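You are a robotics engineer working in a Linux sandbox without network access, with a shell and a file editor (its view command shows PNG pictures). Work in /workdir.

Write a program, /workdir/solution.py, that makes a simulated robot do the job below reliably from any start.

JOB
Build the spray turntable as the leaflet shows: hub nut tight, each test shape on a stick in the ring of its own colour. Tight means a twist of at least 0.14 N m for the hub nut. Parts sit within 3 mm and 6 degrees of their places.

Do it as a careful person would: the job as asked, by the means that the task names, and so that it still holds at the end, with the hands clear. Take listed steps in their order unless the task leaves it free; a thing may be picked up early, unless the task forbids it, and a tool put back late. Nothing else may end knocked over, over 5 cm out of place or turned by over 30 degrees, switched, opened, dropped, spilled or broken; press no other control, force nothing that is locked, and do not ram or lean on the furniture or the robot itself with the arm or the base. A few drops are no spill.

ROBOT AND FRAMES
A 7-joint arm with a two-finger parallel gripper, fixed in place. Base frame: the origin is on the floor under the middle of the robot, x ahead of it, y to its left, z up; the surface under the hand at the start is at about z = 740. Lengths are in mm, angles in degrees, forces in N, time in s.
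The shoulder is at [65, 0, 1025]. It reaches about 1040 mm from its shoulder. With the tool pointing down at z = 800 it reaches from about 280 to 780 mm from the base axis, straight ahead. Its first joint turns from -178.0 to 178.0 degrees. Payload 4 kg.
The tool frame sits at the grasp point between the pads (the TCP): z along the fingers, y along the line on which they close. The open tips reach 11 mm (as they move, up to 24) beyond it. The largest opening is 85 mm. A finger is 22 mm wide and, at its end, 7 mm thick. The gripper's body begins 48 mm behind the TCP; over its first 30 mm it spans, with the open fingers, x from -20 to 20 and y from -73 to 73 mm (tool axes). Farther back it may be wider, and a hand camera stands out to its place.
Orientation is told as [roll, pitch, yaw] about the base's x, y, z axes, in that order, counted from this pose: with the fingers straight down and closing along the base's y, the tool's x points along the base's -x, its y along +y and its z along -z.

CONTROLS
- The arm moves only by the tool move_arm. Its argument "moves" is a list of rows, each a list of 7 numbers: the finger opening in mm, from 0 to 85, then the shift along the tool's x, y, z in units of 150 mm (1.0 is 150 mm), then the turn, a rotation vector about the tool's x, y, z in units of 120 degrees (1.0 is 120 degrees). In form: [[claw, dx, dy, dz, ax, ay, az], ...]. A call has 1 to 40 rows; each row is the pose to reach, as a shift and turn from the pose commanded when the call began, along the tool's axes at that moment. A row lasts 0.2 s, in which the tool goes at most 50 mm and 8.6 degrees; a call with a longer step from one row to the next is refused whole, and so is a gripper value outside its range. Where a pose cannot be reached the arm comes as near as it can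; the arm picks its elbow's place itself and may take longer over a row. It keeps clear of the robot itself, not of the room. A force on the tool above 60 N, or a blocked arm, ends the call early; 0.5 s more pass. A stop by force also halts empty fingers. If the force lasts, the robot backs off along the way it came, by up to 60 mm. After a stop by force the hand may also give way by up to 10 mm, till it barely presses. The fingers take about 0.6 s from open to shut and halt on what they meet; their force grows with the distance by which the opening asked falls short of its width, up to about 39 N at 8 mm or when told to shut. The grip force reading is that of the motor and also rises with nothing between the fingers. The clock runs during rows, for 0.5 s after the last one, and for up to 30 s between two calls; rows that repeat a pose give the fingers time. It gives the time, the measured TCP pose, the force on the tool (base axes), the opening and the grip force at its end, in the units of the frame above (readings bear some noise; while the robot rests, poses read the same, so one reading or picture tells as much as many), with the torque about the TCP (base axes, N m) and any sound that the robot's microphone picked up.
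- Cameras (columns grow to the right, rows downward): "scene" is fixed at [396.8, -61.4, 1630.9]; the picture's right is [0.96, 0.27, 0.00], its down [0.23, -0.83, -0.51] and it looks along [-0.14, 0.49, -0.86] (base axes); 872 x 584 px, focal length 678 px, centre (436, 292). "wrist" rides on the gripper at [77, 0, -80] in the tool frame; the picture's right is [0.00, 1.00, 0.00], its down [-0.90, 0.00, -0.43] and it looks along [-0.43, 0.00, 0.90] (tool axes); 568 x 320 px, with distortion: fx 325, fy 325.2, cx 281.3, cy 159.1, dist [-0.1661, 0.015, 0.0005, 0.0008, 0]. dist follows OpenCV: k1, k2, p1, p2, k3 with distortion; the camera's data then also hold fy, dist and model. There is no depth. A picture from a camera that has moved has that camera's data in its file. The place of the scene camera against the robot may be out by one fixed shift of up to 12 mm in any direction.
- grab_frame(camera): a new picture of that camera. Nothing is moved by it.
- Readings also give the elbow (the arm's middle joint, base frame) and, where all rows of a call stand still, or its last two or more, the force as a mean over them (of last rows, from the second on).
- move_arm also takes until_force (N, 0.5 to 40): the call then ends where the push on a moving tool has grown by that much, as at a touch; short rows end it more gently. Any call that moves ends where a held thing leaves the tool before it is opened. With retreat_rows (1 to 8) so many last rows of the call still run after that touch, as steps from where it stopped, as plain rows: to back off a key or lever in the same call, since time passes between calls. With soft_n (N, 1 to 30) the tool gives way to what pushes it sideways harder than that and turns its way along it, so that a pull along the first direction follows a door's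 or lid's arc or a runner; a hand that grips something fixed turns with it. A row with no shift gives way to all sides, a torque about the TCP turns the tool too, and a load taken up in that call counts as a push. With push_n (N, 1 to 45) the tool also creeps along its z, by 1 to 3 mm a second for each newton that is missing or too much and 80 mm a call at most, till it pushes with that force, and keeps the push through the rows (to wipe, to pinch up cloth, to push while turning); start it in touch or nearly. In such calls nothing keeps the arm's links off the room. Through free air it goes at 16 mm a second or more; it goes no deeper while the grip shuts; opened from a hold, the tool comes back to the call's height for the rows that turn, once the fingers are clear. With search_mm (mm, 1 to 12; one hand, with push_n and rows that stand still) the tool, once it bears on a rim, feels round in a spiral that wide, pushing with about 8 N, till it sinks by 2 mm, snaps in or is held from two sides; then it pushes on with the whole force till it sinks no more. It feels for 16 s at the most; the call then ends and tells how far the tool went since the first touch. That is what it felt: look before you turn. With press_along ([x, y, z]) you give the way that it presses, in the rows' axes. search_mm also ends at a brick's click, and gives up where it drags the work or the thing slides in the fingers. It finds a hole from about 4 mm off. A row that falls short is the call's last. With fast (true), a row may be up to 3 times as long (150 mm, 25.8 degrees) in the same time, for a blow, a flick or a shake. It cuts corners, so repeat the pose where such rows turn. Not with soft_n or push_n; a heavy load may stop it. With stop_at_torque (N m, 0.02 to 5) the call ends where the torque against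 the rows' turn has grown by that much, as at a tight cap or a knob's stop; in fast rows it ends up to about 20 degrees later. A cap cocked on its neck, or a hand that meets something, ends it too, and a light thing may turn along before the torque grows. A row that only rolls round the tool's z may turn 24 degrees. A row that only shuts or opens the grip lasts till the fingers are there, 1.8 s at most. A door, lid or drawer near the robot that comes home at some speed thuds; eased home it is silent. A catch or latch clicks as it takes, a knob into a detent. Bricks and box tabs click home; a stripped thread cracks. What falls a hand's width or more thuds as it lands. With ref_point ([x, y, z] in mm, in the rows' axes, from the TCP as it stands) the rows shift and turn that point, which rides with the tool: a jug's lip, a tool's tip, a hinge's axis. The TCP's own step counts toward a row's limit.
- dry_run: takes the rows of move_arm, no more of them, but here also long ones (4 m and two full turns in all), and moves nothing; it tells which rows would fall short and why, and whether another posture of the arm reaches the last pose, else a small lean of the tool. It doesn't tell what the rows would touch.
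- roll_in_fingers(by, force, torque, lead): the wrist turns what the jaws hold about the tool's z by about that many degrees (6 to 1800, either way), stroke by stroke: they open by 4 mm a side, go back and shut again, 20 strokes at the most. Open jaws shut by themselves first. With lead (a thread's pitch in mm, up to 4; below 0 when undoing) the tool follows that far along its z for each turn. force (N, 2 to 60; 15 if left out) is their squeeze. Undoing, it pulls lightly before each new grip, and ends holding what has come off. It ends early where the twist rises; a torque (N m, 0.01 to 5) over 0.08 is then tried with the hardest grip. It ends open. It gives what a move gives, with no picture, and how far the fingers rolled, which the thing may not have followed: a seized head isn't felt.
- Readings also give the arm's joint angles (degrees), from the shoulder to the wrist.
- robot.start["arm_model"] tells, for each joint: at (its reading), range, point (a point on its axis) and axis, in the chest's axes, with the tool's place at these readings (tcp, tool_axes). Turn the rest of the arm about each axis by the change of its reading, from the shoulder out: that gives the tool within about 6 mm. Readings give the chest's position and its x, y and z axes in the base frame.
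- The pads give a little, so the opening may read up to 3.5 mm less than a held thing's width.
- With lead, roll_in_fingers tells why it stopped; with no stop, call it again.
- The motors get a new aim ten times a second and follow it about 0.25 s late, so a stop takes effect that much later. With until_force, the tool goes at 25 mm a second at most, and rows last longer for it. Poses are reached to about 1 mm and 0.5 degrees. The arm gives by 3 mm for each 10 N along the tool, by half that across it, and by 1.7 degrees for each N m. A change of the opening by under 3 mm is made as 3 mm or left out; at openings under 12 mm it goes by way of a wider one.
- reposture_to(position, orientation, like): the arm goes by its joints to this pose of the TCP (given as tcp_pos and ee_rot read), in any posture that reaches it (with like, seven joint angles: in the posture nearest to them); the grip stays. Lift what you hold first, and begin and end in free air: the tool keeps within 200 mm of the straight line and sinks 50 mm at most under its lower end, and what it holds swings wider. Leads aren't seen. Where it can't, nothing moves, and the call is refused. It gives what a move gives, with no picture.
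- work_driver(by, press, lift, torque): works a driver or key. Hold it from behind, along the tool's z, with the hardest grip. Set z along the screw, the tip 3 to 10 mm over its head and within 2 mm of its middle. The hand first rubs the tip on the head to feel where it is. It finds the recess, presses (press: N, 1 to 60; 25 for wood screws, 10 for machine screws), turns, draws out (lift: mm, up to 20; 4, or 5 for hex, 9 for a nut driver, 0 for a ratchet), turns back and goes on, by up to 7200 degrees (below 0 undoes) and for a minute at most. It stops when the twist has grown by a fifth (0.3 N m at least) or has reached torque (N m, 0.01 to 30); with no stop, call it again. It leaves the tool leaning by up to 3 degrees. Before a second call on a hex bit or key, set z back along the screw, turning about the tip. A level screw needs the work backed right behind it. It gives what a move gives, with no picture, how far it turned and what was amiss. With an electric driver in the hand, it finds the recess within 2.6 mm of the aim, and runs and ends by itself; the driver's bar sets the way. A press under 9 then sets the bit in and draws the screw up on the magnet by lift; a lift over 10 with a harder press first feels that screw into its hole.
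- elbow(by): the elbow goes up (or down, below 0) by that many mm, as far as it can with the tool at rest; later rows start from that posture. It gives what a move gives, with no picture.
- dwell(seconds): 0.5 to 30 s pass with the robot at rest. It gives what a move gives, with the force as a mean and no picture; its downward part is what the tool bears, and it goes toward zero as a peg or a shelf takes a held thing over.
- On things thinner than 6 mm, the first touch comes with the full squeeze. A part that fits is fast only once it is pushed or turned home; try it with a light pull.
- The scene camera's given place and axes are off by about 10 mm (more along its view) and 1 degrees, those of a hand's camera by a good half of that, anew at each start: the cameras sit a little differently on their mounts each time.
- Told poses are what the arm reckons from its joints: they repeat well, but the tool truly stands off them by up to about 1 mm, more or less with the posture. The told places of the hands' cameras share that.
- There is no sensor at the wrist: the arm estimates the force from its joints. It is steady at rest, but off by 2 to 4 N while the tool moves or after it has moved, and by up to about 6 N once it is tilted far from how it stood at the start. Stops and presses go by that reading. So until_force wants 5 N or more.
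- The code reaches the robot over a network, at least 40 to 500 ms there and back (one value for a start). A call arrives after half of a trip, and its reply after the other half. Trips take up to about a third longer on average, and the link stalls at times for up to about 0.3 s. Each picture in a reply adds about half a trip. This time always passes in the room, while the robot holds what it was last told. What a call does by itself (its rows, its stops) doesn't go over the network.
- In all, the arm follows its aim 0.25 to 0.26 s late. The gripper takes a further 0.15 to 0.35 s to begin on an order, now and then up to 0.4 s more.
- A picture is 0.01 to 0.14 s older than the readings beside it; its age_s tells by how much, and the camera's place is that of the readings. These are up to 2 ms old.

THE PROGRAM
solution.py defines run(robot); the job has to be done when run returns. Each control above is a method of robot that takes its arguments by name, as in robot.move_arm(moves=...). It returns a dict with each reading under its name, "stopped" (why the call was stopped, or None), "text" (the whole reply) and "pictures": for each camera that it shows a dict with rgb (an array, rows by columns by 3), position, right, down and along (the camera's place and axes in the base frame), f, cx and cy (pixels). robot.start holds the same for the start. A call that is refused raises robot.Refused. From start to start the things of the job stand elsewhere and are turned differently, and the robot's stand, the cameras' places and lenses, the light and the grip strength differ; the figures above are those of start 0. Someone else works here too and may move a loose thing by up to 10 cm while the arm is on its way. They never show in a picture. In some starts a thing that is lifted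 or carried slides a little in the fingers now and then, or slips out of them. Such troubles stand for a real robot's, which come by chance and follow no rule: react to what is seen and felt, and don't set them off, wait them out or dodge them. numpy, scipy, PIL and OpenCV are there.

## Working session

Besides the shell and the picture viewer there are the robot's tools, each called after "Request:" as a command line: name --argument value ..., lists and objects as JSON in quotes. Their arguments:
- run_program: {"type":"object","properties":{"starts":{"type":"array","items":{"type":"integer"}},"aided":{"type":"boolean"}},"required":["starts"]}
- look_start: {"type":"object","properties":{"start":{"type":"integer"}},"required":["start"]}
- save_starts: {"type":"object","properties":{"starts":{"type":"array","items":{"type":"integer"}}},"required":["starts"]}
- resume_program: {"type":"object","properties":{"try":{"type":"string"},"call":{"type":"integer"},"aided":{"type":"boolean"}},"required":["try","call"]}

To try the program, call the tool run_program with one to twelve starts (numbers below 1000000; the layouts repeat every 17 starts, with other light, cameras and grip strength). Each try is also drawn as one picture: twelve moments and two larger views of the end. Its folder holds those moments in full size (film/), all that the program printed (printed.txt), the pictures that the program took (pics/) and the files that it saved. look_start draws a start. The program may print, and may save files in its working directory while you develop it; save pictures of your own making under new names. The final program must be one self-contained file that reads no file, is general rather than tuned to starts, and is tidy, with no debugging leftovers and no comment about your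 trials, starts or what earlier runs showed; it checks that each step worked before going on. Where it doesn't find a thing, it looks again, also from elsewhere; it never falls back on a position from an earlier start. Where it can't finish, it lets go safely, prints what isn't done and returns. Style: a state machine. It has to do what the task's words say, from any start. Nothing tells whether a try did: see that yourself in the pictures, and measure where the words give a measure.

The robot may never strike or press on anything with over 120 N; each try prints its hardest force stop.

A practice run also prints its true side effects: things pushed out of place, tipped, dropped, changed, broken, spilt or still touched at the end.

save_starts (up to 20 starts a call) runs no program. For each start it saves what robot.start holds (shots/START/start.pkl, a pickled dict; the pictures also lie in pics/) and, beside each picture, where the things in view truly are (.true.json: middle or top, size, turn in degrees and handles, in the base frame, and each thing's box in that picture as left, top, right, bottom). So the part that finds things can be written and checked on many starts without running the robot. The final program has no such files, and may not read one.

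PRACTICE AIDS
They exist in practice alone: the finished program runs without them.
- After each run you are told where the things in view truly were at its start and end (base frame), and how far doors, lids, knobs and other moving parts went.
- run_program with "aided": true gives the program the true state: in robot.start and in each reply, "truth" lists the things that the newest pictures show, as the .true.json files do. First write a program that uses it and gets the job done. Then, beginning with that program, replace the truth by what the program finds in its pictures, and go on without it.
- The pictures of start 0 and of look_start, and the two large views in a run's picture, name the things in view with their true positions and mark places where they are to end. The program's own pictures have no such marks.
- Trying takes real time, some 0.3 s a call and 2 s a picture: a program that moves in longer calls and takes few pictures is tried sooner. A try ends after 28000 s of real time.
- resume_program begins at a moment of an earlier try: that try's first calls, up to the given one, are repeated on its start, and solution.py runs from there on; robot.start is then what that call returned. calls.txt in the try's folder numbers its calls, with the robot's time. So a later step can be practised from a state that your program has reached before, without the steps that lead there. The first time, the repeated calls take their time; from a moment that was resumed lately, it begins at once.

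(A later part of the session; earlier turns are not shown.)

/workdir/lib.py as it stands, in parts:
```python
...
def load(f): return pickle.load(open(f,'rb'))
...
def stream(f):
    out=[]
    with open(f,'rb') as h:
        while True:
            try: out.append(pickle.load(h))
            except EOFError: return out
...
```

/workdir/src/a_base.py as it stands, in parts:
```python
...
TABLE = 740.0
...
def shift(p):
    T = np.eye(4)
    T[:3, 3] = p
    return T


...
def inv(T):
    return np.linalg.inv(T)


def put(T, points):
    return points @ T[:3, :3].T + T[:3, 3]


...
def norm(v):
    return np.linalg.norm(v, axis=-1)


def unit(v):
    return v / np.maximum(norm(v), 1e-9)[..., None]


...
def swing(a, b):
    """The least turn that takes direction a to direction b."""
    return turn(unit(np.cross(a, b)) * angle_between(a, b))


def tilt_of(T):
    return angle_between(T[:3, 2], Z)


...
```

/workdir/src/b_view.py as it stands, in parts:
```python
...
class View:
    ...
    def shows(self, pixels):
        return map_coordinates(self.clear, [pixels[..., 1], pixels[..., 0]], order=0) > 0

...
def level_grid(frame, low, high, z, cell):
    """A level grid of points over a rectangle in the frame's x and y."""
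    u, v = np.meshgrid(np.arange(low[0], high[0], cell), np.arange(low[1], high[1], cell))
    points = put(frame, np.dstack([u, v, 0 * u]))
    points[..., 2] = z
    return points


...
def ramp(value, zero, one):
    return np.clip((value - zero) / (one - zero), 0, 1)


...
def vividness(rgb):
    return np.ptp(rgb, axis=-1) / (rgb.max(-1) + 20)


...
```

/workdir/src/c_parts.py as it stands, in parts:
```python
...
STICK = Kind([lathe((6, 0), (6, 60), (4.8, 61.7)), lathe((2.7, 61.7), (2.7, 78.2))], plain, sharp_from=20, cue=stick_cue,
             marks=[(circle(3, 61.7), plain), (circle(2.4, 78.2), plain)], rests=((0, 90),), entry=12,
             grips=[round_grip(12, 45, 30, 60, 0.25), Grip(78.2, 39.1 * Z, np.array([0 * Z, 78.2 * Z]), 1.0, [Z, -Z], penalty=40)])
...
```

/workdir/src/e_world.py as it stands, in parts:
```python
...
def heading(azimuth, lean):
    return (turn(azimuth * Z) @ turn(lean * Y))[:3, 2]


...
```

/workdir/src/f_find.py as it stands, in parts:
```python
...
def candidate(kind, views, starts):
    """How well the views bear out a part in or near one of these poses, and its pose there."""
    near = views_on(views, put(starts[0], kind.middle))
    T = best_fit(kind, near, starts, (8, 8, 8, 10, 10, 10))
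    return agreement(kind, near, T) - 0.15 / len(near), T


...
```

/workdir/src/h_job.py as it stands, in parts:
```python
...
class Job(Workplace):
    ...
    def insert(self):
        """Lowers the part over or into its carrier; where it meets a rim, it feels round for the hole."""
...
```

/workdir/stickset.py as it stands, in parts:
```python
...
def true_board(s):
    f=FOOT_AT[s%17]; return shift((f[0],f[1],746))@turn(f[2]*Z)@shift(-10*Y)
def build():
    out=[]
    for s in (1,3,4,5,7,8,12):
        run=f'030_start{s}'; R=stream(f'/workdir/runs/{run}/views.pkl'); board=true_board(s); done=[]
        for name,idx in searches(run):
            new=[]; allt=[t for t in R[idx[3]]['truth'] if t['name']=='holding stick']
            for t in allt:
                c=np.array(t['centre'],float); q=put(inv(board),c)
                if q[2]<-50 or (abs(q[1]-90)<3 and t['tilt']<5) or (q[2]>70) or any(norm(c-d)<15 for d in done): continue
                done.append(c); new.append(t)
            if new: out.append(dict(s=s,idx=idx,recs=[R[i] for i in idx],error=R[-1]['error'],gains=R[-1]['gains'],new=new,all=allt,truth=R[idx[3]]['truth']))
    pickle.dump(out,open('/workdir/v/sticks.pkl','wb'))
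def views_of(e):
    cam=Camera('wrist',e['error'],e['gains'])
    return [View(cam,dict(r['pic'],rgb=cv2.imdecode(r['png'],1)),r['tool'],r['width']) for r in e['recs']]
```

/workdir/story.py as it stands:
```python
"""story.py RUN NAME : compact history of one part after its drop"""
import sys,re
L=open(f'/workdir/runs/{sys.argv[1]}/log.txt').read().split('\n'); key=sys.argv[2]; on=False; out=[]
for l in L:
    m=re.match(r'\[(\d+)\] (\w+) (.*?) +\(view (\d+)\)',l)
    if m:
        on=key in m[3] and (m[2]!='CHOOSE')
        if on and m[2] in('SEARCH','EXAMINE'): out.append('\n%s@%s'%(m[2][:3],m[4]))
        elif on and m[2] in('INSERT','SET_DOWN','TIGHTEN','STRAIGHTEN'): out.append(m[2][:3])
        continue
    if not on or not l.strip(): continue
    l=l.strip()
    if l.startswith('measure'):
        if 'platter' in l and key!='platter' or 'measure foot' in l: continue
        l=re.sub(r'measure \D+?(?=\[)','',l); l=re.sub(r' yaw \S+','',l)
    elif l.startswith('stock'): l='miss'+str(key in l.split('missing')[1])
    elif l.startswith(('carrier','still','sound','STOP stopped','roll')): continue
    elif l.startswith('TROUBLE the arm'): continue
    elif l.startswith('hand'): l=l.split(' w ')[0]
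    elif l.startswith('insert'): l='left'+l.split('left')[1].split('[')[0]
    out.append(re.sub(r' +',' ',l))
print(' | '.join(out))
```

View /workdir/v/a.png

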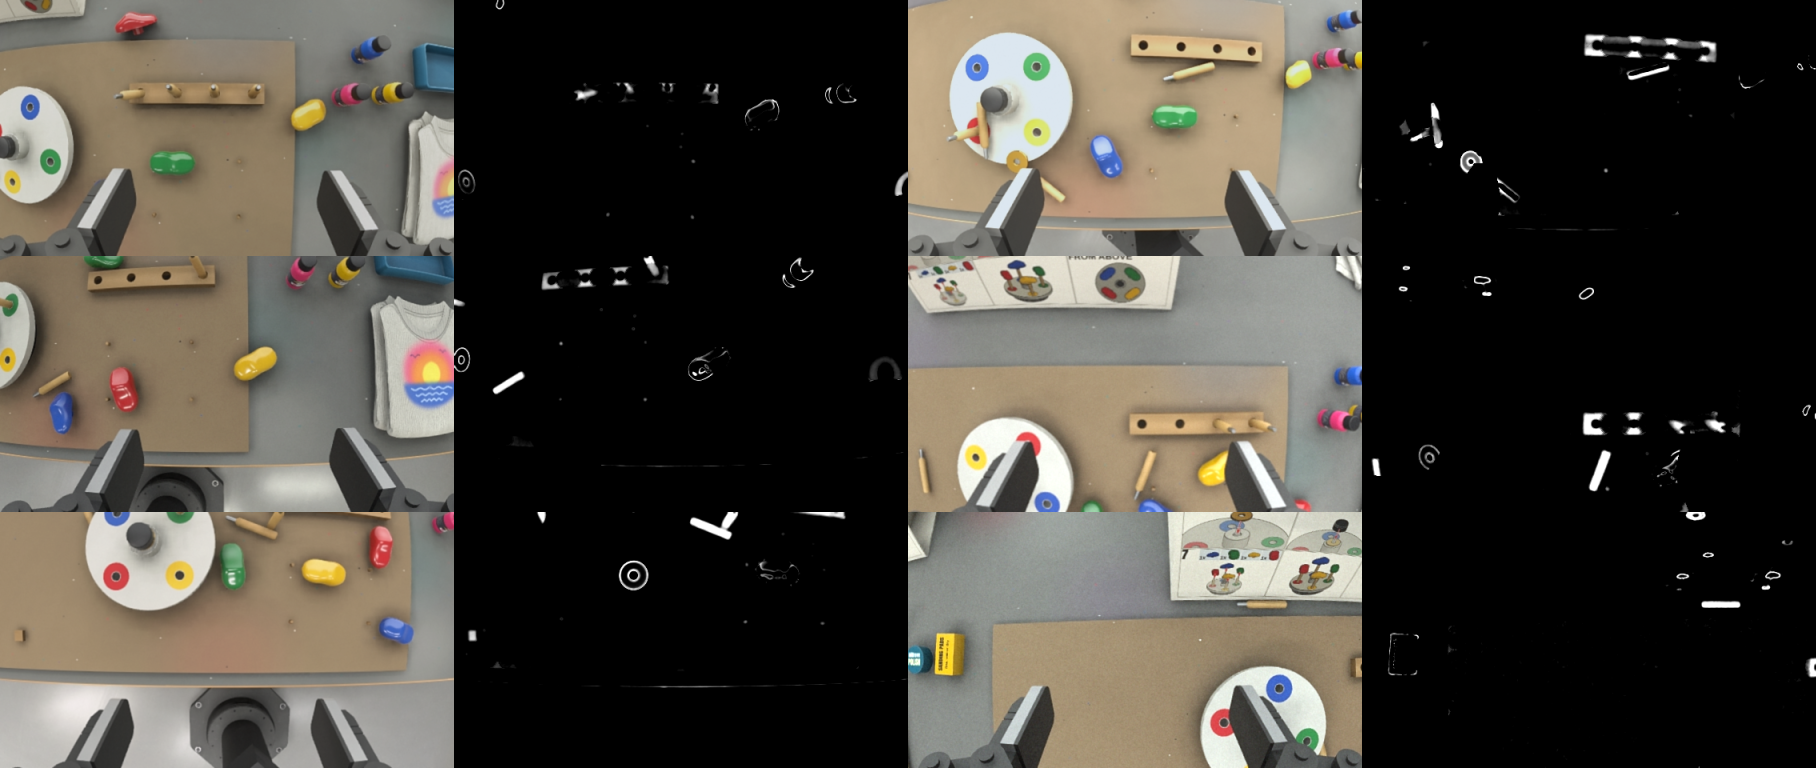

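```bash
cd /workdir && cat > /tmp/rods.py <<'E'
def thin_wood(view):
    """How much each pixel looks like a thin rod of light wood."""
    rgb, disc = view.smooth, lambda size: cv2.getStructuringElement(cv2.MORPH_ELLIPSE, (size, size))
    orange = rgb[..., 0] - rgb[..., 2]
    share = (rgb[..., 1] - rgb[..., 2]) / np.maximum(orange, 1)
    ridge = cv2.morphologyEx(np.maximum(orange, 40), cv2.MORPH_TOPHAT, disc(17))
    wood = ramp(ridge, 2, 25) * ramp(share, 0.3, 0.45) * ramp(share, 0.85, 0.75 + 0.2 * (rgb[..., 0] > 235)) * ramp(vividness(rgb), 0.65, 0.55)
    return cv2.morphologyEx(np.float32(wood), cv2.MORPH_OPEN, disc(3))


def rods(views, board, count):
    """The likeliest sticks in any attitude, each as a pose for either end up: lines along which all views show wood."""
    maps = [thin_wood(view) for view in views]

    def woodiness(points):
        pixels = [view.pixels(points) for view in views]
        seen = [view.shows(p) for view, p in zip(views, pixels)]
        return sum(s * map_coordinates(m, [p[..., 1], p[..., 0]], order=0) for m, p, s in zip(maps, pixels, seen)) / (sum(seen) + 0.7)

    points = np.stack([level_grid(board, (-620, -200), (620, 340), z, 5) for z in np.arange(TABLE + 6, TABLE + 90, 6)]).reshape(-1, 3)
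    score = woodiness(points)
    ways = np.array([heading(a, lean) for lean in range(0, 91, 10) for a in np.linspace(0, 360, 1 + int(0.4 * lean), endpoint=False)])
    lines = ways[:, None, None] * (np.arange(-24, 25, 6)[:, None] + np.linspace(-28, 28, 15))[..., None]
    found = []
    while len(found) < 3 * count and score.max() > 0.25:
        near = points[(norm(points - points[score.argmax()]) < 9)]
        tried = (near[:, None, None, None] + lines).reshape(-1, 15, 3)
        tried = tried[(tried[:, [0, -1], 2] > TABLE + 2).all(1)]
        fill = woodiness(tried).mean(1)
        line = tried[fill.argmax()]
        found.append((fill.max(), line))
        for point in np.vstack([line[::2], points[score.argmax()]]):
            score[norm(points - point) < 13] = 0
    found.sort(key=lambda f: -f[0])
    return [(f,[shift(a - 2 * unit(b - a)) @ swing(Z + 1e-6 * X, b - a) for a, b in (line[[0, -1]], line[[-1, 0]])]) for f, line in found[:count]]
E
cat > /tmp/t.py <<'E'
import sys; sys.path.insert(0,'/workdir')
from stickset import *
exec(open('/tmp/rods.py').read())
for k,e in enumerate(load('v/sticks.pkl')):
    V=views_of(e); t0=time.time(); board=true_board(e['s'])
    hide=[put(shift(np.array(t['centre'])-39*Z),s) for t in e['all'] if t['tilt']<4 and not any(t is n for n in e['new']) and (abs(put(inv(board),np.array(t['centre']))[1]-90)<3 or t['centre'][2]>815) for s in STICK.solids]
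    for v in V: v.hide(hide)
    R=rods(V,board,5); t1=time.time(); out=[]
    for f,starts in R:
        a,T=candidate(STICK,V,starts); c=put(T,STICK.middle)
        t=min(e['all'],key=lambda t:norm(c-t['centre'])); d=norm(c-t['centre']); ok=d<4 and abs(tilt_of(T)-t['tilt'])<12
        out.append('%s%.2f/%.2f'%(('N' if any(t is n for n in e['new']) else 'o') if ok else '-',f,a)+('' if ok else '(%.0f)'%d))
    print(k,e['s'],e['idx'][0],[t['tilt'] for t in e['new']],' '.join(out),'%.0f %.0fs'%(t1-t0,time.time()-t1),flush=True)
E
timeout 570 python /tmp/t.py
```

```text
0 1 171 [14] -0.63/0.37(462) -0.58/0.43(20) -0.57/0.43(5) -0.54/0.28(292) -0.53/0.23(282) 6 1s
1 1 223 [108, 90] N0.79/0.72 N0.78/0.72 N0.77/0.73 N0.76/0.77 -0.74/0.45(4) 6 1s
2 1 240 [90] o0.88/0.79 o0.87/0.79 o0.85/0.78 o0.81/0.82 N0.79/0.70 6 1s
3 1 268 [90] N0.87/0.81 o0.85/0.73 o0.80/0.73 N0.80/0.80 -0.72/0.44(110) 6 1s
4 1 280 [92] o0.79/0.74 o0.78/0.74 o0.74/0.81 o0.68/0.80 -0.65/0.23(169) 7 1s
5 1 305 [2, 91, 90] N0.85/0.66 -0.68/0.40(109) -0.66/0.30(75) -0.66/0.39(94) -0.63/0.24(112) 6 1s
6 3 156 [90] N0.85/0.80 N0.85/0.79 -0.71/0.48(499) -0.64/0.33(110) -0.61/0.32(112) 6 1s
7 3 208 [90] N0.87/0.82 N0.86/0.83 o0.85/0.81 o0.85/0.81 N0.83/0.82 6 1s
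8 3 260 [90] o0.89/0.82 N0.85/0.79 N0.85/0.79 N0.82/0.77 -0.73/0.35(54) 6 1s
9 3 272 [10] o0.90/0.84 o0.85/0.78 o0.85/0.78 N0.68/0.79 -0.65/0.32(162) 6 1s
10 4 151 [0] -0.71/0.46(15) -0.68/0.30(111) -0.67/0.35(110) -0.67/0.37(101) -0.65/0.30(106) 6 1s
11 4 203 [0] N0.84/0.80 o0.69/0.84 -0.66/0.33(80) -0.65/0.36(80) -0.65/0.30(78) 6 1s
12 4 255 [36, 92] N0.81/0.74 N0.72/0.69 -0.72/0.59(6) -0.69/0.39(98) -0.69/0.33(259) 6 1s
13 5 175 [90] N0.83/0.76 N0.80/0.76 -0.74/0.53(13) -0.74/0.54(34) -0.71/0.53(7) 6 0s
14 5 227 [90] N0.82/0.66 o0.78/0.75 o0.73/0.75 -0.73/0.48(18) o0.69/0.75 6 1s
15 5 275 [90] o0.89/0.70 N0.83/0.81 o0.76/0.70 N0.73/0.81 -0.67/0.22(70) 6 1s
16 5 287 [89] o0.86/0.66 N0.74/0.63 -0.66/0.58(27) -0.65/0.35(69) -0.65/0.59(9) 6 1s
17 5 343 [90] o0.85/0.67 N0.85/0.73 o0.69/0.78 -0.67/0.35(189) -0.67/0.35(183) 5 1s
18 7 94 [90] N0.85/0.75 N0.84/0.75 N0.76/0.75 -0.70/0.33(65) -0.69/0.31(57) 6 1s
19 7 124 [90] N0.87/0.80 N0.85/0.80 -0.72/0.45(109) -0.68/0.39(120) -0.67/0.35(122) 5 1s
20 7 168 [90] -0.65/0.35(110) -0.64/0.32(119) -0.63/0.35(114) -0.59/0.28(570) -0.59/0.26(556) 6 0s
21 7 180 [0] N0.88/0.80 -0.86/0.65(17) -0.72/0.35(52) -0.71/0.47(57) -0.68/0.35(16) 6 1s
22 7 232 [90] N0.88/0.75 N0.87/0.75 -0.85/0.55(15) -0.77/0.42(182) -0.77/0.43(190) 5 1s
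23 7 260 [90] N0.90/0.75 N0.89/0.76 o0.88/0.79 -0.78/0.38(188) -0.78/0.35(195) 5 1s
24 8 99 [11] -0.68/0.56(5) -0.59/0.30(825) -0.59/0.65(830) -0.59/0.44(452) -0.59/0.38(780) 6 0s
25 8 151 [108, 90] N0.89/0.83 N0.88/0.83 N0.87/0.83 N0.85/0.81 N0.84/0.77 7 1s
26 8 179 [90] o0.85/0.77 N0.79/0.70 N0.79/0.70 o0.74/0.77 -0.67/0.28(117) 6 1s
27 8 191 [90] o0.78/0.69 o0.77/0.68 -0.74/0.51(20) -0.74/0.59(24) N0.74/0.76 6 1s
28 8 214 [91] -0.81/0.79(14) -0.81/0.83(4) -0.80/0.81(2) N0.80/0.60 o0.79/0.69 6 1s
29 12 141 [90] N0.88/0.79 N0.86/0.79 -0.68/0.48(58) -0.67/0.58(266) -0.67/0.36(68) 6 1s
30 12 193 [0] o0.88/0.79 N0.88/0.76 -0.72/0.43(50) -0.70/0.40(63) -0.70/0.39(62) 6 1s
31 12 245 [0] o0.89/0.79 o0.81/0.76 -0.75/0.36(53) N0.74/0.64 -0.71/0.39(39) 6 1s
32 12 297 [90, 90, 90, 13] N0.89/0.75 N0.86/0.75 N0.86/0.72 N0.82/0.65 -0.79/0.72(9) 5 1s
```

```bash
cd /workdir && for s in 1 3 4 5 7 8 12; do for c in green blue red yellow; do python story.py 030_start$s "stick for the $c" | sed 's/STOP the held.*//' | grep -v "^SEA" | grep -v "DROP at" | grep "TROUBLE\|STOP" | sed "s/^/$s $c /" | cut -c1-400; done; done
```

```text
1 blue EXA@236 | [ 64.6 452.1 752.4] tilt 89.7 0.82 0.73 0.73 err [-0.4 1.1 0.4] tilt 90 | plan stage [ 65.5 448.1 746. ] tilt 0 w 12 lean 15 > 90 hold [-14.6 -2. 7.4] | [ 64.6 452.1 752.3] tilt 90.0 0.80 0.73 0.72 0.74 err [-0.4 1.1 0.3] tilt 90 | width 0.0 | TROUBLE the fingers did not get hold of it | 
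1 blue EXA@248 | [304.5 511.7 761.3] tilt 108.1 0.85 0.75 0.90 err [0.5 0.7 1.3] tilt 108 | plan stage [ 37.1 431.7 759. ] tilt 57 w 12 lean 33 > 80 hold [ 11.9 -23.6 8.9] | [304.5 511.7 761.3] tilt 108.1 0.85 0.75 0.90 0.85 err [0.5 0.7 1.3] tilt 108 | width 0.0 | TROUBLE the fingers did not get hold of it | 
3 red EXA@216 | [522.5 443.6 766. ] tilt 90.3 0.82 0.76 0.90 err [ 0.5 -0.4 0. ] tilt 90 | plan stage [327.7 384. 746. ] tilt 0 w 78.2 lean 0 > 90 hold [ 0. 35.2 3. ] | [522.3 443.7 766.1] tilt 90.4 0.82 0.75 0.90 0.78 err [ 0.3 -0.3 0.1] tilt 90 | width 68.9 | TROUBLE the fingers did not get hold of it | 
3 red EXA@228 | [525. 444.8 765.8] tilt 90.0 0.81 0.77 0.90 err [-0. -0.2 -0.2] tilt 90 | plan stage [327.7 384. 746. ] tilt 0 w 78.2 lean 20 > 90 hold [-2.2 35.2 5.9] | [524.8 444.9 765.8] tilt 90.0 0.81 0.77 0.90 0.83 err [-0.2 -0.1 -0.2] tilt 90 | width 68.9 | TROUBLE the fingers did not get hold of it | 
3 red EXA@240 | [529.1 452.4 766.5] tilt 89.5 0.81 0.75 0.89 err [ 0.1 -0.6 0.5] tilt 90 | plan stage [327.7 384. 746. ] tilt 0 w 78.2 lean 5 > 90 hold [ 0.3 35.2 3.6] | [529. 452.6 766.2] tilt 89.4 0.80 0.73 0.88 0.83 err [ 0. -0.4 0.2] tilt 90 | width 68.9 | TROUBLE the fingers did not get hold of it | 
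3 yellow EXA@288 | [338.4 402.8 752.4] tilt 90.5 0.80 0.78 0.74 err [-0.6 -0.2 0.4] tilt 90 | plan stage [327.7 384. 746. ] tilt 0 w 78.2 lean 1 > 90 hold [ 0. 35.2 2.8] | [338.4 402.8 752.4] tilt 90.4 0.80 0.78 0.73 0.75 err [-0.6 -0.2 0.4] tilt 90 | width 69.2 | TROUBLE the fingers did not get hold of it | 
3 yellow EXA@300 | [340.3 405.9 752. ] tilt 90.4 0.82 0.78 0.72 err [ 0.3 -0.1 0. ] tilt 90 | plan stage [327.7 384. 746. ] tilt 0 w 78.2 lean 5 > 90 hold [-0.3 35.2 4. ] | [340.2 405.8 752.2] tilt 90.4 0.81 0.77 0.70 0.81 err [ 0.2 -0.2 0.2] tilt 90 | width 70.0 | TROUBLE the fingers did not get hold of it | 
3 yellow EXA@320 | [339.3 409.2 751.5] tilt 90.3 0.82 0.79 0.76 err [ 0.3 0.2 -0.5] tilt 90 | plan stage [327.7 384. 746. ] tilt 0 w 78.2 lean 5 > 90 hold [-0.6 35.2 7. ] | [339.1 409.1 751.8] tilt 90.3 0.77 0.79 0.77 0.79 err [ 0.1 0.1 -0.2] tilt 90 | width 68.9 | TROUBLE the fingers did not get hold of it | 
5 blue EXA@243 | [104.6 663.6 752.9] tilt 90.8 0.78 0.69 0.82 err [-0.4 0.6 0.9] tilt 90 | plan stage [141.7 484.6 750.8] tilt 53 w 12 lean 1 > 86 hold [-17.5 -23.2 4.4] | [104.6 663.6 752.9] tilt 90.9 0.77 0.69 0.82 0.52 err [-0.4 0.6 0.9] tilt 90 | width 0.0 | TROUBLE the fingers did not get hold of it | 
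5 blue EXA@271 | [ 96.4 670.6 752.8] tilt 90.9 0.75 0.68 0.74 err [-0.6 0.6 0.8] tilt 90 | plan stage [114.7 469. 746. ] tilt 0 w 78.2 lean 45 > 90 hold [ -6.6 -46.5 6.6] | [ 96.5 670.6 752.6] tilt 90.7 0.72 0.66 0.78 0.74 err [-0.5 0.6 0.6] tilt 90 | width 66.5 | TROUBLE the fingers did not get hold of it | 
5 red EXA@327 | [ 71.7 696.8 752.9] tilt 90.9 0.75 0.72 0.72 err [-0.3 0.8 0.9] tilt 90 | plan stage [312.8 398.6 746. ] tilt 0 w 12 lean 15 > 90 hold [-14.1 1.8 6.7] | [ 71.8 696.8 752.8] tilt 90.7 0.74 0.73 0.71 0.73 err [-0.2 0.8 0.8] tilt 90 | width 10.8 | TROUBLE there is no way to its place | 
5 yellow EXA@359 | [ 71.3 697. 752.8] tilt 90.9 0.76 0.75 0.81 err [-0.7 -0. 0.8] tilt 90 | plan stage [312.8 398.6 746. ] tilt 0 w 12 lean 1 > 90 hold [-14.1 -0. 2.7] | [ 71.3 697.1 752.6] tilt 90.9 0.78 0.76 0.78 0.71 err [-0.7 0.1 0.6] tilt 90 | width 11.5 | TROUBLE there is no way to its place | 
5 yellow EXA@387 | [ 71.1 696.9 752.5] tilt 91.1 0.72 0.69 0.74 err [-0.9 -0.1 0.5] tilt 90 | plan stage [321.3 366.9 759. ] tilt 57 w 12 lean 1 > 88 hold [-14.8 -22.9 3.8] | [ 71. 696.9 752.5] tilt 91.1 0.73 0.69 0.73 0.55 err [-1. -0.1 0.5] tilt 90 | width 0.0 | TROUBLE the fingers did not get hold of it | 
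7 yellow EXA@256 | [414.2 495.4 752.2] tilt 90.1 0.72 0.62 0.73 err [0.2 0.4 0.2] tilt 90 | plan stage [256.8 426.4 746. ] tilt 0 w 12 lean 15 > 90 hold [-14.1 1.9 7. ] | [414.1 495.3 752.3] tilt 89.9 0.71 0.64 0.73 0.69 err [0.1 0.3 0.3] tilt 90 | width 0.0 | TROUBLE the fingers did not get hold of it | 
8 blue EXA@159 | [312.8 520.8 760.7] tilt 108.5 0.81 0.73 0.85 err [-0.2 -0.2 -0.3] tilt 108 | plan stage [256.8 457.4 759. ] tilt 57 w 12 lean 23 > 84 hold [-16.9 -29.6 8.3] | [312.8 520.8 760.6] tilt 108.6 0.80 0.76 0.85 0.64 err [-0.2 -0.2 -0.4] tilt 108 | width 0.0 | TROUBLE the fingers did not get hold of it | 
8 blue EXA@187 | [197.4 640.1 796.1] tilt 90.2 0.80 0.73 0.86 err [-0.6 0.1 0.1] tilt 90 | plan stage [228.4 441. 746. ] tilt 0 w 78.2 lean 5 > 90 hold [-0.4 69.8 4.4] | [197.4 639.9 796.3] tilt 90.0 0.81 0.73 0.85 0.81 err [-0.6 -0.1 0.3] tilt 90 | width 66.6 | TROUBLE the fingers did not get hold of it | 
8 blue EXA@199 | [288.6 690.5 745.9] tilt 89.5 0.64 0.73 0.91 err [-0.4 0.5 -0.1] tilt 90 | TROUBLE no grasp reaches it | 
8 red EXA@222 | [288.5 690.4 746.2] tilt 89.3 0.58 0.74 0.89 err [-0.5 0.4 0.2] tilt 90 | TROUBLE no grasp reaches it | 
8 red EXA@233 | [288.4 690.5 746. ] tilt 90.0 0.60 0.65 0.89 err [-0.6 0.5 -0. ] tilt 90 | TROUBLE no grasp reaches it | 
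8 red EXA@260 | [288.4 690.3 746.1] tilt 89.7 0.63 0.76 0.90 err [-0.6 0.3 0.1] tilt 90 | TROUBLE no grasp reaches it | 
8 yellow EXA@283 | [288.5 690.7 745.7] tilt 89.7 0.59 0.73 0.90 err [-0.5 0.7 -0.3] tilt 90 | TROUBLE no grasp reaches it | 
8 yellow EXA@294 | [288.5 690.4 746. ] tilt 89.2 0.61 0.77 0.88 err [-0.5 0.4 0. ] tilt 90 | TROUBLE no grasp reaches it | 
12 yellow EXA@313 | [644.4 190.1 751.8] tilt 90.6 0.78 0.82 0.66 err [-0.6 0.1 -0.2] tilt 90 | plan stage [463. 239.7 746. ] tilt 0 w 12 lean 6 > 85 hold [-4.6 -0. 3.9] | [644.4 190. 751.9] tilt 89.5 0.79 0.81 0.65 0.90 err [-0.6 -0. -0.1] tilt 90 | width 0.0 | TROUBLE the fingers did not get hold of it | 
12 yellow EXA@325 | [640.9 190.8 751.8] tilt 90.0 0.81 0.74 0.83 err [-0.1 -0.2 -0.2] tilt 90 | plan stage [463. 239.7 746. ] tilt 0 w 12 lean 16 > 85 hold [-4.3 -2. 7.8] | [641. 190.9 751.8] tilt 89.9 0.80 0.74 0.83 0.95 err [-0. -0.1 -0.2] tilt 90 | width 0.0 | TROUBLE the fingers did not get hold of it | 
```

```bash
cd /workdir && for s in 1 3 4 5 7 8 12; do python story.py 030_start$s "washer" | sed 's/STOP the held.*//' | tail -n +3 | sed "s/^/$s /" | sed 's/ err / e/g; s/TROUBLE//' | cut -c1-330; done
```

```text
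1 SEA@79 | missFalse | 
1 EXA@87 | [ 76.7 579.1 788.9] tilt 1.7 0.77 0.66 0.84 e[-0.3 1.1 0.9] tilt 178 | plan seat w 31 lean 0 > 0 hold [ 0. -0. 1.4] | [ 76.7 579.2 788.9] tilt 2.7 0.82 0.63 0.72 0.80 e[-0.3 1.2 0.9] tilt 178 | width 18.7 |  the fingers did not get hold of it | 
1 SEA@91 | missFalse | 
1 EXA@99 | [ 70.7 588.4 789. ] tilt 2.7 0.88 0.77 0.84 e[-0.3 0.4 1. ] tilt 178 | plan seat w 31 lean 0 > 0 hold [-0. 0. 1.] | [ 70.7 588.4 789.2] tilt 3.0 0.88 0.79 0.83 0.84 e[-0.3 0.4 1.2] tilt 178 | width 19.4 |  the fingers did not get hold of it | 
1 SEA@103 | missFalse | 
1 EXA@111 | [ 69. 582.8 788.6] tilt 1.5 0.86 0.67 0.86 e[-0. 0.8 0.6] tilt 178 | plan seat w 31 lean 0 > 0 hold [-0. -0. 1.1] | [ 69.3 582.6 788.1] tilt 3.8 0.77 0.89 0.59 0.85 e[0.3 0.6 0.1] tilt 178 | width 32.0 |  it could not be lifted | 
1 SEA@115 | missFalse | 
1 EXA@123 | [ 68.8 582.5 788.6] tilt 1.2 0.87 0.72 0.84 e[-0.2 0.5 0.6] tilt 178 | plan seat w 31 lean 0 > 0 hold [-0. -0. 1.3] | [ 68.7 582.4 788.5] tilt 1.2 0.86 0.70 0.81 0.95 e[-0.3 0.4 0.5] tilt 178 | width 18.7 |  the fingers did not get hold of it | 
1 SEA@127 | missFalse | 
1 EXA@135 | [ 66.2 588.1 788.4] tilt 1.2 0.90 0.73 0.90 e[0.2 0.1 0.4] tilt 178 | plan seat w 31 lean 0 > 0 hold [0. 0. 1.6] | [ 66.4 587.8 788.1] tilt 3.6 0.78 0.88 0.70 0.80 e[ 0.4 -0.2 0.1] tilt 178 | width 18.7 |  the fingers did not get hold of it | 
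1 SEA@139 | missFalse
3 SEA@59 | missTrue | 
3 SEA@67 | missTrue | 
3 SEA@75 | missTrue | 
3 SEA@83 | missTrue | 
3 SEA@91 | missTrue | 
3 SEA@99 | missTrue
4 SEA@59 | missFalse | 
4 EXA@67 | [586.2 495.5 747.9] tilt 0.9 0.80 0.94 0.94 e[ 1.2 -0.5 0.9] tilt 0 | plan seat w 31 lean 0 > 0 hold [-0. 0. 0.5] | [586.1 495.6 748. ] tilt 0.9 0.77 0.95 0.92 0.89 e[ 1.1 -0.4 1. ] tilt 0 | width 31.6 | hand sag -0.7 ag 0.50>0.79 | INS | left 0.0  | [609.2 349.4 814.2] tilt 3.9 0.87 0.85 0.86 e[ 0.2 -0.6 0.2] tilt 4 
5 SEA@54 | missFalse | 
5 EXA@62 | [185. 514.8 788.1] tilt 2.1 0.84 0.91 0.75 e[-1. -0.2 1.1] tilt 3 | plan seat w 31 lean 0 > 0 hold [0. 0. 1.6] | [185. 514.9 788.2] tilt 2.3 0.87 0.88 0.75 0.92 e[-1. -0.1 1.2] tilt 3 | width 19.2 |  the fingers did not get hold of it | 
5 SEA@66 | missFalse | 
5 EXA@74 | [184.8 515.4 788.2] tilt 2.1 0.86 0.93 0.79 e[-0.2 0.4 1.2] tilt 3 | plan seat w 31 lean 0 > 0 hold [ 0. -0. 1.5] | [184.8 515.6 788. ] tilt 2.6 0.89 0.88 0.77 0.90 e[-0.2 0.6 1. ] tilt 3 | width 18.8 |  the fingers did not get hold of it | 
5 SEA@78 | missFalse | 
5 EXA@86 | [181.2 516.9 787.5] tilt 4.8 0.89 0.84 0.82 e[-0.8 0.9 0.5] tilt 3 | plan seat w 31 lean 1 > 5 hold [0. 0.1 1.6] | [181.5 516.7 787.8] tilt 1.7 0.82 0.88 0.77 0.83 e[-0.5 0.7 0.8] tilt 3 | width 18.8 |  the fingers did not get hold of it | 
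5 SEA@90 | missFalse | 
5 EXA@98 | [179.4 516.3 787.6] tilt 3.2 0.90 0.87 0.82 e[-0.6 0.3 0.6] tilt 3 | plan seat w 31 lean 0 > 0 hold [-0. 0. 1.3] | [179.5 516.3 787.8] tilt 2.2 0.89 0.87 0.81 0.83 e[-0.5 0.3 0.8] tilt 3 | width 18.8 |  the fingers did not get hold of it | 
5 SEA@102 | missFalse | 
5 EXA@110 | [179.6 516.6 787.8] tilt 2.0 0.91 0.92 0.87 e[-0.4 0.6 0.8] tilt 3 | plan seat w 31 lean 0 > 0 hold [ 0. -0. 1.5] | [179.7 516.6 787.8] tilt 1.6 0.91 0.93 0.85 0.86 e[-0.3 0.6 0.8] tilt 3 | width 18.8 |  the fingers did not get hold of it | 
5 SEA@114 | missFalse
7 SEA@54 | missFalse | 
7 EXA@62 | [111.8 624.1 748.1] tilt 0.2 0.67 0.93 0.95 e[-0.2 0.1 1.1] tilt 0 | plan seat w 31 lean 0 > 0 hold [-0. 0. 0.7] | [112. 624.1 748. ] tilt 1.0 0.63 0.96 0.92 0.97 e[-0. 0.1 1. ] tilt 0 | width 31.9 | hand sag -0.8 ag 0.59>0.84 | INS | left 0.0  | [288.7 571.8 814.3] tilt 1.8 0.93 0.91 0.89 e[-0.3 -0.2 0.3] tilt 4 | se
8 SEA@54 | missFalse | 
8 EXA@62 | [ 12.6 531.3 747.9] tilt 0.5 0.84 0.95 0.90 e[-0.4 0.3 0.9] tilt 180 | plan seat w 31 lean 0 > 0 hold [0. 0. 0.7] | [ 12.6 531.2 747.9] tilt 0.7 0.82 0.96 0.86 0.89 e[-0.4 0.2 0.9] tilt 180 | width 29.4 | hand sag -1.0 ag 0.44>0.91 | INS | left 0.0  | [146.5 572. 813.8] tilt 0.9 0.94 0.87 0.87 e[-0.5 -0. -0.2] tilt 17
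12 SEA@66 | missFalse | 
12 EXA@74 | [517.5 467.4 747.1] tilt 0.7 0.89 0.97 0.90 e[ 0.5 -0.6 0.1] tilt 0 | plan seat w 31 lean 0 > 0 hold [-0. -0. -0.2] | [517.4 467.4 747.1] tilt 0.4 0.88 0.97 0.91 0.87 e[ 0.4 -0.6 0.1] tilt 0 | width 31.8 | hand sag -0.5 ag 0.66>0.80 | INS | left 0.0  | [607.8 300.1 813.6] tilt 1.2 0.96 0.89 0.89 e[-0.2 -0.9 -0.4] til
```

```bash
cd /workdir && grep -n -A14 "EXAMINE stick for the blue ring  (view 164)" runs/030_start7/log.txt | cut -c1-260; grep -h "STOP" runs/030_start*/log.txt | cut -c1-60 | sort | uniq -c | sort -rn | awk '{print $1,$2,$3,$4,$5,$6,$7,$8}' | cut -d'[' -f1 | sort -k2 | awk '{c[$3" "$4" "$5]+=$1} END{for(k in c)print c[k],k}'; grep -c "DROP at" runs/030_start*/log.txt
```

```text
219:[1447] EXAMINE stick for the blue ring  (view 164)
220-  measure stick for the blue ring [100.2 691.7 752.5] tilt 90.1 yaw -29.8 0.82 0.72 0.79 err [ 0.2 -0.3  0.5] tilt 90 yaw 148.0
221-[1489] PLAN_STEP stick for the blue ring  (view 167)
222-  plan seat w 12 lean 35 > 57 hold [-4.3  0.   6.1]
223-[1489] PICK stick for the blue ring  (view 167)
224-  measure stick for the blue ring [100.2 691.8 752.5] tilt 90.1 yaw -30.3 0.81 0.72 0.76 0.71 err [ 0.2 -0.2  0.5] tilt 90 yaw 148.0
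225-  width 12.0
226-[1504] CARRY stick for the blue ring  (view 168)
227-  STOP stopped in row 14: the held thing left the tool; the commanded pose is now the measured one ['joint angles: [75.0, 64.2, -44.2, 73.9, 85.8, 74.8, -29.4]'] to [265.7 634.8 855. ] (array([ -3., -57.,   0.]), np.float64(-2.571914028897396))
228-TROUBLE the arm was stopped on its way
229-[1507] RECOVER stick for the blue ring  (view 168)
230-[1510] SEARCH stick for the blue ring  (view 168)
231-  still stick for the green ring 0.8134642354609483
232-  stock cam [ 0.5 -4.2 -2.1 -0.2  0.4  0.1] foot [288.5 571.5 746. ] leaflet [ -5.9 252.8  -6.1] missing ['stick for the blue ring']
233-[1545] CHOOSE stick for the blue ring  (view 176)
58 the held thing
6 stopped in row
runs/030_start1/log.txt:9
runs/030_start10/log.txt:0
runs/030_start12/log.txt:8
runs/030_start3/log.txt:9
runs/030_start4/log.txt:8
runs/030_start5/log.txt:8
runs/030_start7/log.txt:8
runs/030_start8/log.txt:8
```

```bash
cd /workdir && for s in 1 3 4 5 7 8 12; do for c in "green shape" "red shape" "blue shape" "hub nut"; do python story.py 030_start$s "$c" | sed 's/STOP the held.*//' | tail -n +3 | grep -v "^SEA.*missFalse" | sed "s/^/$s ${c:0:3} /" | sed 's/ err / e/g; s/TROUBLE//' | cut -c1-330; done; done
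```

```text
1 red EXA@361 | [ 83.8 572. 815.7] tilt 2.4 0.84 0.79 0.54 e[-0.2 0. 0.7] tilt 2 | [115.5 398.7 763. ] tilt 2.1 0.95 0.96 0.95 e[0.5 0.7 0. ] tilt 0 | plan stage [115. 398.7 746. ] tilt 0 w 34 lean 0 > 0 hold [-0. -0. 0.] | [115.4 398.7 763. ] tilt 1.6 0.95 0.95 0.95 0.90 e[ 0.4 0.7 -0. ] tilt 0 | width 33.8 | hand sag -0.1 ag 0
1 red EXA@369 | [ 83.9 571.9 815.2] tilt 2.5 0.78 0.80 0.61 e[-0.1 -0.1 0.2] tilt 2 | [114.6 399.3 763. ] tilt 1.0 0.81 0.83 0.95 e[-0.4 0.3 0. ] tilt 0 | plan seat w 34 lean 0 > 2 hold [-0. 0. 0.] | [114.7 399.3 763. ] tilt 0.5 0.82 0.81 0.95 0.92 e[-0.3 0.3 0. ] tilt 0 | width 33.8 | DROP at row 8 of 15 [81.8, 572.4, 895.9] | 
1 red EXA@384 | [ 83.9 572. 815.4] tilt 2.5 0.59 0.78 0.58 e[-0.1 0. 0.4] tilt 2 | [ 77.9 531.8 803.4] tilt 3.7 0.87 0.96 0.90 e[-0.1 -0.2 0.4] tilt 2 | plan seat w 34 lean 6 > 5 hold [-0.5 -0.4 6.4] | [ 77.8 531.8 803.3] tilt 3.6 0.85 0.95 0.92 0.87 e[-0.2 -0.2 0.3] tilt 2 | width 33.5 | hand sag -0.3 ag 0.65>0.79 | INS | left 
1 hub EXA@159 | [ -6.8 582.3 755. ] tilt 1.3 0.95 0.63 0.96 e[-0.8 0.3 1. ] tilt 0 | plan seat w 31.7 lean 0 > 0 hold [ 0. -0. 0.] | [ -6.8 582.2 755.2] tilt 0.1 0.91 0.63 0.96 0.79 e[-0.8 0.2 1.2] tilt 0 | width 32.0 | hand sag -0.7 ag 0.36>0.90 | INS | left 0.0  | TIG | [146.7 571.7 824.4] tilt 3.8 0.96 0.96 0.92 e[-0.3 0.7 0.
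3 gre EXA@340 | [385. 536.9 820.2] tilt 1.9 0.83 0.83 0.70 e[ 0. -0.1 0.2] tilt 2 | [150.9 504.6 763. ] tilt 1.6 0.72 0.87 0.94 e[-0.1 -0.4 0. ] tilt 0 | plan seat w 34 lean 0 > 3 hold [-0. 0. 0.] | [150.8 504.3 762.8] tilt 1.5 0.73 0.79 0.96 0.73 e[-0.2 -0.7 -0.2] tilt 0 | width 34.0 | DROP at row 5 of 14 [324.6, 528.5, 897.5] 
3 gre EXA@355 | [385. 536.9 819.8] tilt 2.2 0.83 0.80 0.81 e[-0. -0.1 -0.2] tilt 2 | [174.4 536.2 760.6] tilt 156.9 0.68 0.77 0.78 e[0.4 0.2 0.6] tilt 157 | plan stage [301.2 348.5 769.7] tilt 57 w 63.612739637696045 lean 47 > 73 hold [ 3.5 -0. 0.2] | [174.6 536.2 760.6] tilt 156.5 0.72 0.72 0.73 0.64 e[0.6 0.2 0.6] tilt 157 | w
3 gre EXA@370 | [385. 536.9 820. ] tilt 2.0 0.82 0.80 0.80 e[-0. -0.1 0. ] tilt 2 | [178.3 544.3 760.7] tilt 156.8 0.70 0.77 0.75 e[0.3 0.3 0.7] tilt 157 | plan stage [299.8 352. 769.7] tilt 57 w 62.88373909881497 lean 64 > 56 hold [-0.6 -0. -1.6] | [178.3 544.3 760.4] tilt 156.4 0.69 0.73 0.72 0.77 e[0.3 0.3 0.4] tilt 157 | wid
3 gre EXA@378 | [385. 536.9 820.1] tilt 2.0 0.86 0.81 0.81 e[-0. -0.1 0.1] tilt 2 | [316. 356.1 799.8] tilt 33.1 0.34 0.07 0.10 e[-19. 12.1 36.8] tilt 0 | 
3 gre EXA@392 | [385. 536.9 819.9] tilt 2.0 0.81 0.81 0.82 e[-0. -0.1 -0.1] tilt 2 | [279.6 339.5 762.7] tilt 54.7 0.91 0.81 0.92 e[ 0.6 0.5 -0.3] tilt 53 | plan stage [313.6 355.7 746. ] tilt 0 w 68 lean 1 > 55 hold [-0.3 0. 0.2] | [279.3 339.5 762.4] tilt 55.0 0.90 0.81 0.88 0.90 e[ 0.3 0.5 -0.6] tilt 53 | width 63.6 |  it cou
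3 hub EXA@112 | [179.5 475.8 754.9] tilt 1.2 0.92 0.96 0.90 e[ 0.5 -0.2 0.9] tilt 0 | plan seat w 31.7 lean 0 > 0 hold [-0. -0. -0.] | [179.4 475.8 754.9] tilt 1.4 0.92 0.96 0.89 0.93 e[ 0.4 -0.2 0.9] tilt 0 | width 31.6 | DROP at row 6 of 11 [324.7, 535.7, 866.2] | 
3 hub EXA@124 | [281.7 517.6 795.7] tilt 3.3 0.81 0.91 0.83 e[-0.3 -0.4 0.7] tilt 2 | plan seat w 31.7 lean 0 > 0 hold [-0. 0. -0.] | [281.8 517.6 795.7] tilt 2.5 0.81 0.90 0.83 0.89 e[-0.2 -0.4 0.7] tilt 2 | width 31.3 | hand sag 0.1 ag 0.90>0.94 | INS | left 6.0  | left 0.0  | TIG | [324.2 535.8 824.3] tilt 2.1 0.97 0.93 0.94 
4 hub EXA@87 | [588.1 397.5 795.8] tilt 2.6 0.83 0.94 0.89 e[ 0.1 -0.5 -0.2] tilt 2 | plan seat w 31.7 lean 0 > 0 hold [0. 0. 0.] | [588. 397.4 795.8] tilt 2.3 0.81 0.93 0.90 0.86 e[ 0. -0.6 -0.2] tilt 2 | width 32.0 | hand sag -0.0 ag 0.61>0.63 | INS | left 0.0  | TIG | [608.8 349.7 824.2] tilt 1.3 0.91 0.90 0.90 e[ 0.8 -0.3 0.
5 hub EXA@130 | [-149.3 694.3 755.3] tilt 1.4 0.91 0.73 0.74 e[-1.3 0.3 1.3] tilt 0 | plan stage [107.6 476.1 746. ] tilt 0 w 31.7 lean 5 > 5 hold [-0. 0. 0.] | [-149.3 694.3 755.4] tilt 1.6 0.90 0.73 0.74 0.94 e[-1.3 0.3 1.4] tilt 0 | width 31.6 | hand sag -0.8 ag 0.30>0.94 | SET | 
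5 hub EXA@135 | [107.3 476.5 755.3] tilt 1.5 0.85 0.83 0.95 e[-0.7 0.5 1.3] tilt 0 | plan seat w 31.7 lean 0 > 0 hold [ 0. 0. -0.] | [107.3 476.4 755.3] tilt 0.8 0.84 0.83 0.96 0.95 e[-0.7 0.4 1.3] tilt 0 | width 31.6 | DROP at row 9 of 12 [252.5, 535.6, 865.6] | 
5 hub SEA@139 | missTrue | 
5 hub SEA@147 | missTrue | 
5 hub SEA@155 | missTrue | 
5 hub SEA@163 | missTrue
7 gre EXA@299 | [348.9 571.7 820.1] tilt 2.2 0.83 0.81 0.80 e[-0.1 -0.3 0.1] tilt 2 | [334.2 479.5 762.5] tilt 54.4 0.80 0.85 0.96 e[ 0.2 0.5 -0.5] tilt 53 |  no grasp reaches it | 
7 gre EXA@313 | [348.8 571.8 820.1] tilt 2.2 0.86 0.84 0.80 e[-0.2 -0.2 0.1] tilt 2 | [334.1 479.4 762.4] tilt 54.4 0.83 0.87 0.96 e[ 0.1 0.4 -0.6] tilt 53 |  no grasp reaches it | 
7 gre EXA@327 | [348.7 571.6 819.8] tilt 2.0 0.86 0.82 0.81 e[-0.3 -0.4 -0.2] tilt 2 | [334.2 479.5 762.4] tilt 54.5 0.83 0.88 0.98 e[ 0.2 0.5 -0.6] tilt 53 |  no grasp reaches it | 
7 gre EXA@341 | [348.8 571.5 819.9] tilt 2.0 0.87 0.83 0.78 e[-0.2 -0.5 -0.1] tilt 2 | [334.2 479.5 762.6] tilt 54.3 0.79 0.90 0.96 e[ 0.2 0.5 -0.4] tilt 53 |  no grasp reaches it | 
7 gre EXA@355 | [348.9 571.7 820.1] tilt 2.0 0.85 0.80 0.82 e[-0.1 -0.3 0.1] tilt 2 | [334.2 479.5 762.3] tilt 54.3 0.80 0.87 0.95 e[ 0.2 0.5 -0.7] tilt 53 |  no grasp reaches it | 
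7 hub EXA@82 | [ 85.6 628.6 754.9] tilt 1.1 0.91 0.97 0.96 e[-0.4 -0.4 0.9] tilt 0 | plan seat w 31.7 lean 0 > 0 hold [-0. 0. -0.] | [ 85.5 628.7 754.9] tilt 0.9 0.93 0.97 0.94 0.95 e[-0.5 -0.3 0.9] tilt 0 | width 31.9 | hand sag -0.1 ag 0.67>0.72 | INS | left 0.0  | TIG | [288.3 571.4 824.2] tilt 1.3 0.89 0.89 0.88 e[ 0.3 -0.6 
8 hub EXA@75 | [192.6 419.6 754.7] tilt 0.4 0.87 0.96 0.95 e[-0.4 0.6 0.7] tilt 0 | plan seat w 31.7 lean 0 > 0 hold [ 0. -0. -0.] | [192.6 419.6 754.7] tilt 0.5 0.87 0.96 0.95 0.96 e[-0.4 0.6 0.7] tilt 0 | width 32.0 | DROP at row 1 of 11 [173.9, 480.1, 843.9] | 
8 hub EXA@87 | [190.3 420.1 754.7] tilt 0.5 0.92 0.80 0.96 e[0.3 0.1 0.7] tilt 0 | plan seat w 31.7 lean 0 > 0 hold [-0. -0. -0.] | [190.3 420.2 754.7] tilt 0.5 0.93 0.79 0.96 0.93 e[0.3 0.2 0.7] tilt 0 | width 32.0 | hand sag -0.1 ag 0.73>0.79 | INS | left 0.0  | TIG | [147. 571.9 824.4] tilt 3.0 0.88 0.91 0.92 e[-0. 0.9 0.4] t
12 hub EXA@94 | [518.4 354.7 754.3] tilt 1.1 0.81 0.48 0.68 e[-0.6 -0.3 0.3] tilt 0 | 
12 hub EXA@105 | [518.6 354.6 754.4] tilt 0.4 0.76 0.47 0.61 e[-0.4 -0.4 0.4] tilt 0 | 
12 hub EXA@116 | [518.6 354.8 754.1] tilt 1.0 0.68 0.78 0.98 e[-0.4 -0.2 0.1] tilt 0 | plan seat w 31.7 lean 0 > 0 hold [0. 0. 2.3] | [518.6 354.7 754.2] tilt 1.1 0.67 0.78 0.98 0.95 e[-0.4 -0.3 0.2] tilt 0 | width 30.7 | hand sag -1.6 ag 0.08>0.74 |  the turntable has moved | 
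12 hub EXA@129 | [515.4 357.1 754.3] tilt 1.8 0.96 0.75 0.97 e[-0.6 0.1 0.3] tilt 0 | plan seat w 31.7 lean 0 > 0 hold [0. 0. 1.3] | [515.4 357.1 754.2] tilt 1.2 0.96 0.74 0.97 0.87 e[-0.6 0.1 0.2] tilt 0 | width 31.8 | hand sag -0.1 ag 0.69>0.73 | INS | left 0.0  | TIG | [637.5 287.3 823.8] tilt 0.5 0.98 0.89 0.85 e[ 0.5 -0.7 -
```

```bash
cd /workdir && grep -B8 "STOP stopped in row" runs/030_start*/log.txt | grep "STOP\|CARRY\|PICK\|plan \|width" | cut -c10-200 | sed 's/log.txt//; s/the commanded pose.*//' ; grep -n -A32 "EXAMINE hub nut  (view 116)" runs/030_start12/log.txt | cut -c1-200;  cat > /tmp/t.py <<'E'
import sys; sys.path.insert(0,'/workdir')
from lib import *
R=stream('runs/030_start12/views.pkl'); last=None
for i,r in enumerate(R[:135]):
    d={t['name']:t for t in r['truth'] or []}
    cur=[(n,d[n]['centre'],d[n]['yaw']) for n in d if 'foot' in n or 'board' in n or 'rack' in n]
    if cur!=last: print(i,cur); last=cur
E
python /tmp/t.py | cut -c1-200 | head -20
```

```text
start1/-  plan seat w 31 lean 0 > 0 hold [-0.  -0.   1.1]
start1/-[894] PICK washer  (view 114)
start1/-  width 32.0
start1/:  STOP stopped in row 4: the held thing left the tool; 
start3/-  plan stage [301.2 348.5 769.7] tilt 57 w 63.612739637696045 lean 47 > 73 hold [ 3.5 -0.   0.2]
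start3/-[2878] PICK green shape  (view 361)
start3/:  STOP stopped in row 5: the held thing left the tool; 
start3/-  plan stage [313.6 355.7 746. ] tilt 0 w 68 lean 1 > 55 hold [-0.3  0.   0.2]
start3/-[3162] PICK green shape  (view 398)
start3/-  width 63.6
start3/:  STOP stopped in row 4: the held thing left the tool; 
start7/-  plan seat w 12 lean 35 > 57 hold [-4.3  0.   6.1]
start7/-[1489] PICK stick for the blue ring  (view 167)
start7/-  width 12.0
start7/-[1504] CARRY stick for the blue ring  (view 168)
start7/:  STOP stopped in row 14: the held thing left the tool; 
start7/-  plan stage [256.8 426.4 746. ] tilt 0 w 12 lean 15 > 90 hold [-14.1   1.9   7. ]
start7/-[2117] PICK stick for the yellow ring  (view 259)
start7/:  STOP stopped in row 1: the held thing left the tool; 
start7/-  plan stage [278. 391. 746.] tilt 0 w 67.9711348330552 lean 0 > 0 hold [ 0.  -0.   5.9]
start7/-[2314] PICK green shape  (view 290)
start7/-  width 67.2
start7/:  STOP stopped in row 4: the held thing left the tool; 
122:[868] EXAMINE hub nut  (view 116)
123-  measure hub nut [518.6 354.8 754.1] tilt 1.0 yaw 121.4 0.68 0.78 0.98 err [-0.4 -0.2  0.1] tilt 0 yaw 91.0
124-[910] PLAN_STEP hub nut  (view 119)
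125-  plan seat w 31.7 lean 0 > 0 hold [0.  0.  2.3]
126-[910] PICK hub nut  (view 119)
127-  measure hub nut [518.6 354.7 754.2] tilt 1.1 yaw 121.6 0.67 0.78 0.98 0.95 err [-0.4 -0.3  0.2] tilt 0 yaw 91.0
128-  width 30.7
129-[924] CARRY hub nut  (view 120)
130-  hand sag -1.6 ag 0.08>0.74 w 30.0 err [ 1.2 -0.2  0.4] tilt 20 yaw 141.0 mine 0
131-  carrier 0.00 205
132-TROUBLE the turntable has moved
133-[928] RECOVER hub nut  (view 121)
134-[944] SEARCH hub nut  (view 121)
135-  stock cam [ 0.5  1.9 -3.3 -0.1 -0.3 -0.3] foot [637.3 287.3 745.2] leaflet [-85.2 225.7  -5.2] missing []
136-[983] CHOOSE hub nut  (view 129)
137-[983] EXAMINE hub nut  (view 129)
138-  measure hub nut [515.4 357.1 754.3] tilt 1.8 yaw 58.3 0.96 0.75 0.97 err [-0.6  0.1  0.3] tilt 0 yaw 88.0
139-[1026] PLAN_STEP hub nut  (view 132)
140-  plan seat w 31.7 lean 0 > 0 hold [0.  0.  1.3]
141-[1026] PICK hub nut  (view 132)
142-  measure hub nut [515.4 357.1 754.2] tilt 1.2 yaw 58.2 0.96 0.74 0.97 0.87 err [-0.6  0.1  0.2] tilt 0 yaw 88.0
143-  width 31.8
144-[1044] CARRY hub nut  (view 133)
145-  hand sag -0.1 ag 0.69>0.73 w 31.8 err [-0.1 -0.4  0.1] tilt 0 yaw 30.0 mine 0
146-  carrier 0.82 201
147-[1047] INSERT hub nut  (view 134)
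148-  insert [0. 0. 0.] left 0.0 [-1.3, 4.7, 3.6] [0.2 0.2 0.9]
149-[1051] TIGHTEN hub nut  (view 134)
150-  roll None 360.0 [0.  0.  0.4] 47.7 None
151-  roll None 360.0 [ 0.4  0.2 -1.3] 48.1 None
152-  roll None 360.0 [ 0.7  0.2 -0.9] 48.1 None
153-  roll None 360.0 [0.1 0.2 0.1] 48.1 None
154-  roll None 360.0 [ 0.8  0.1 -2.1] 48.1 None
0 [('turntable board', [598.0, 300.0, 750.0], -90.0), ('turntable foot', [608.0, 300.0, 786.0], -90.0)]
1 [('turntable foot', [608.0, 300.0, 786.0], -90.0), ('turntable board', [598.0, 300.0, 750.0], -90.0)]
7 [('turntable foot', [608.0, 300.0, 786.0], -90.0)]
8 [('turntable foot', [608.0, 300.0, 786.0], -90.0), ('turntable board', [598.0, 300.0, 750.0], -90.0)]
10 []
12 [('turntable foot', [608.0, 300.0, 786.0], -90.0), ('turntable board', [598.0, 300.0, 750.0], -90.0)]
14 []
19 [('turntable foot', [608.0, 300.0, 786.0], -90.0), ('turntable board', [598.0, 300.0, 750.0], -90.0)]
22 []
24 [('turntable foot', [608.0, 300.0, 786.0], -90.0), ('turntable board', [598.0, 300.0, 750.0], -90.0)]
26 []
27 [('turntable foot', [608.0, 300.0, 786.0], -90.0), ('turntable board', [598.0, 300.0, 750.0], -90.0)]
34 []
35 [('turntable foot', [608.0, 300.0, 786.0], -90.0), ('turntable board', [598.0, 300.0, 750.0], -90.0)]
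37 []
39 [('turntable foot', [608.0, 300.0, 786.0], -90.0), ('turntable board', [598.0, 300.0, 750.0], -90.0)]
41 []
42 [('turntable foot', [608.0, 300.0, 786.0], -90.0), ('turntable board', [598.0, 300.0, 750.0], -90.0)]
49 [('turntable foot', [608.0, 300.0, 786.0], -90.0)]
50 [('turntable board', [598.0, 300.0, 750.0], -90.0)]
```

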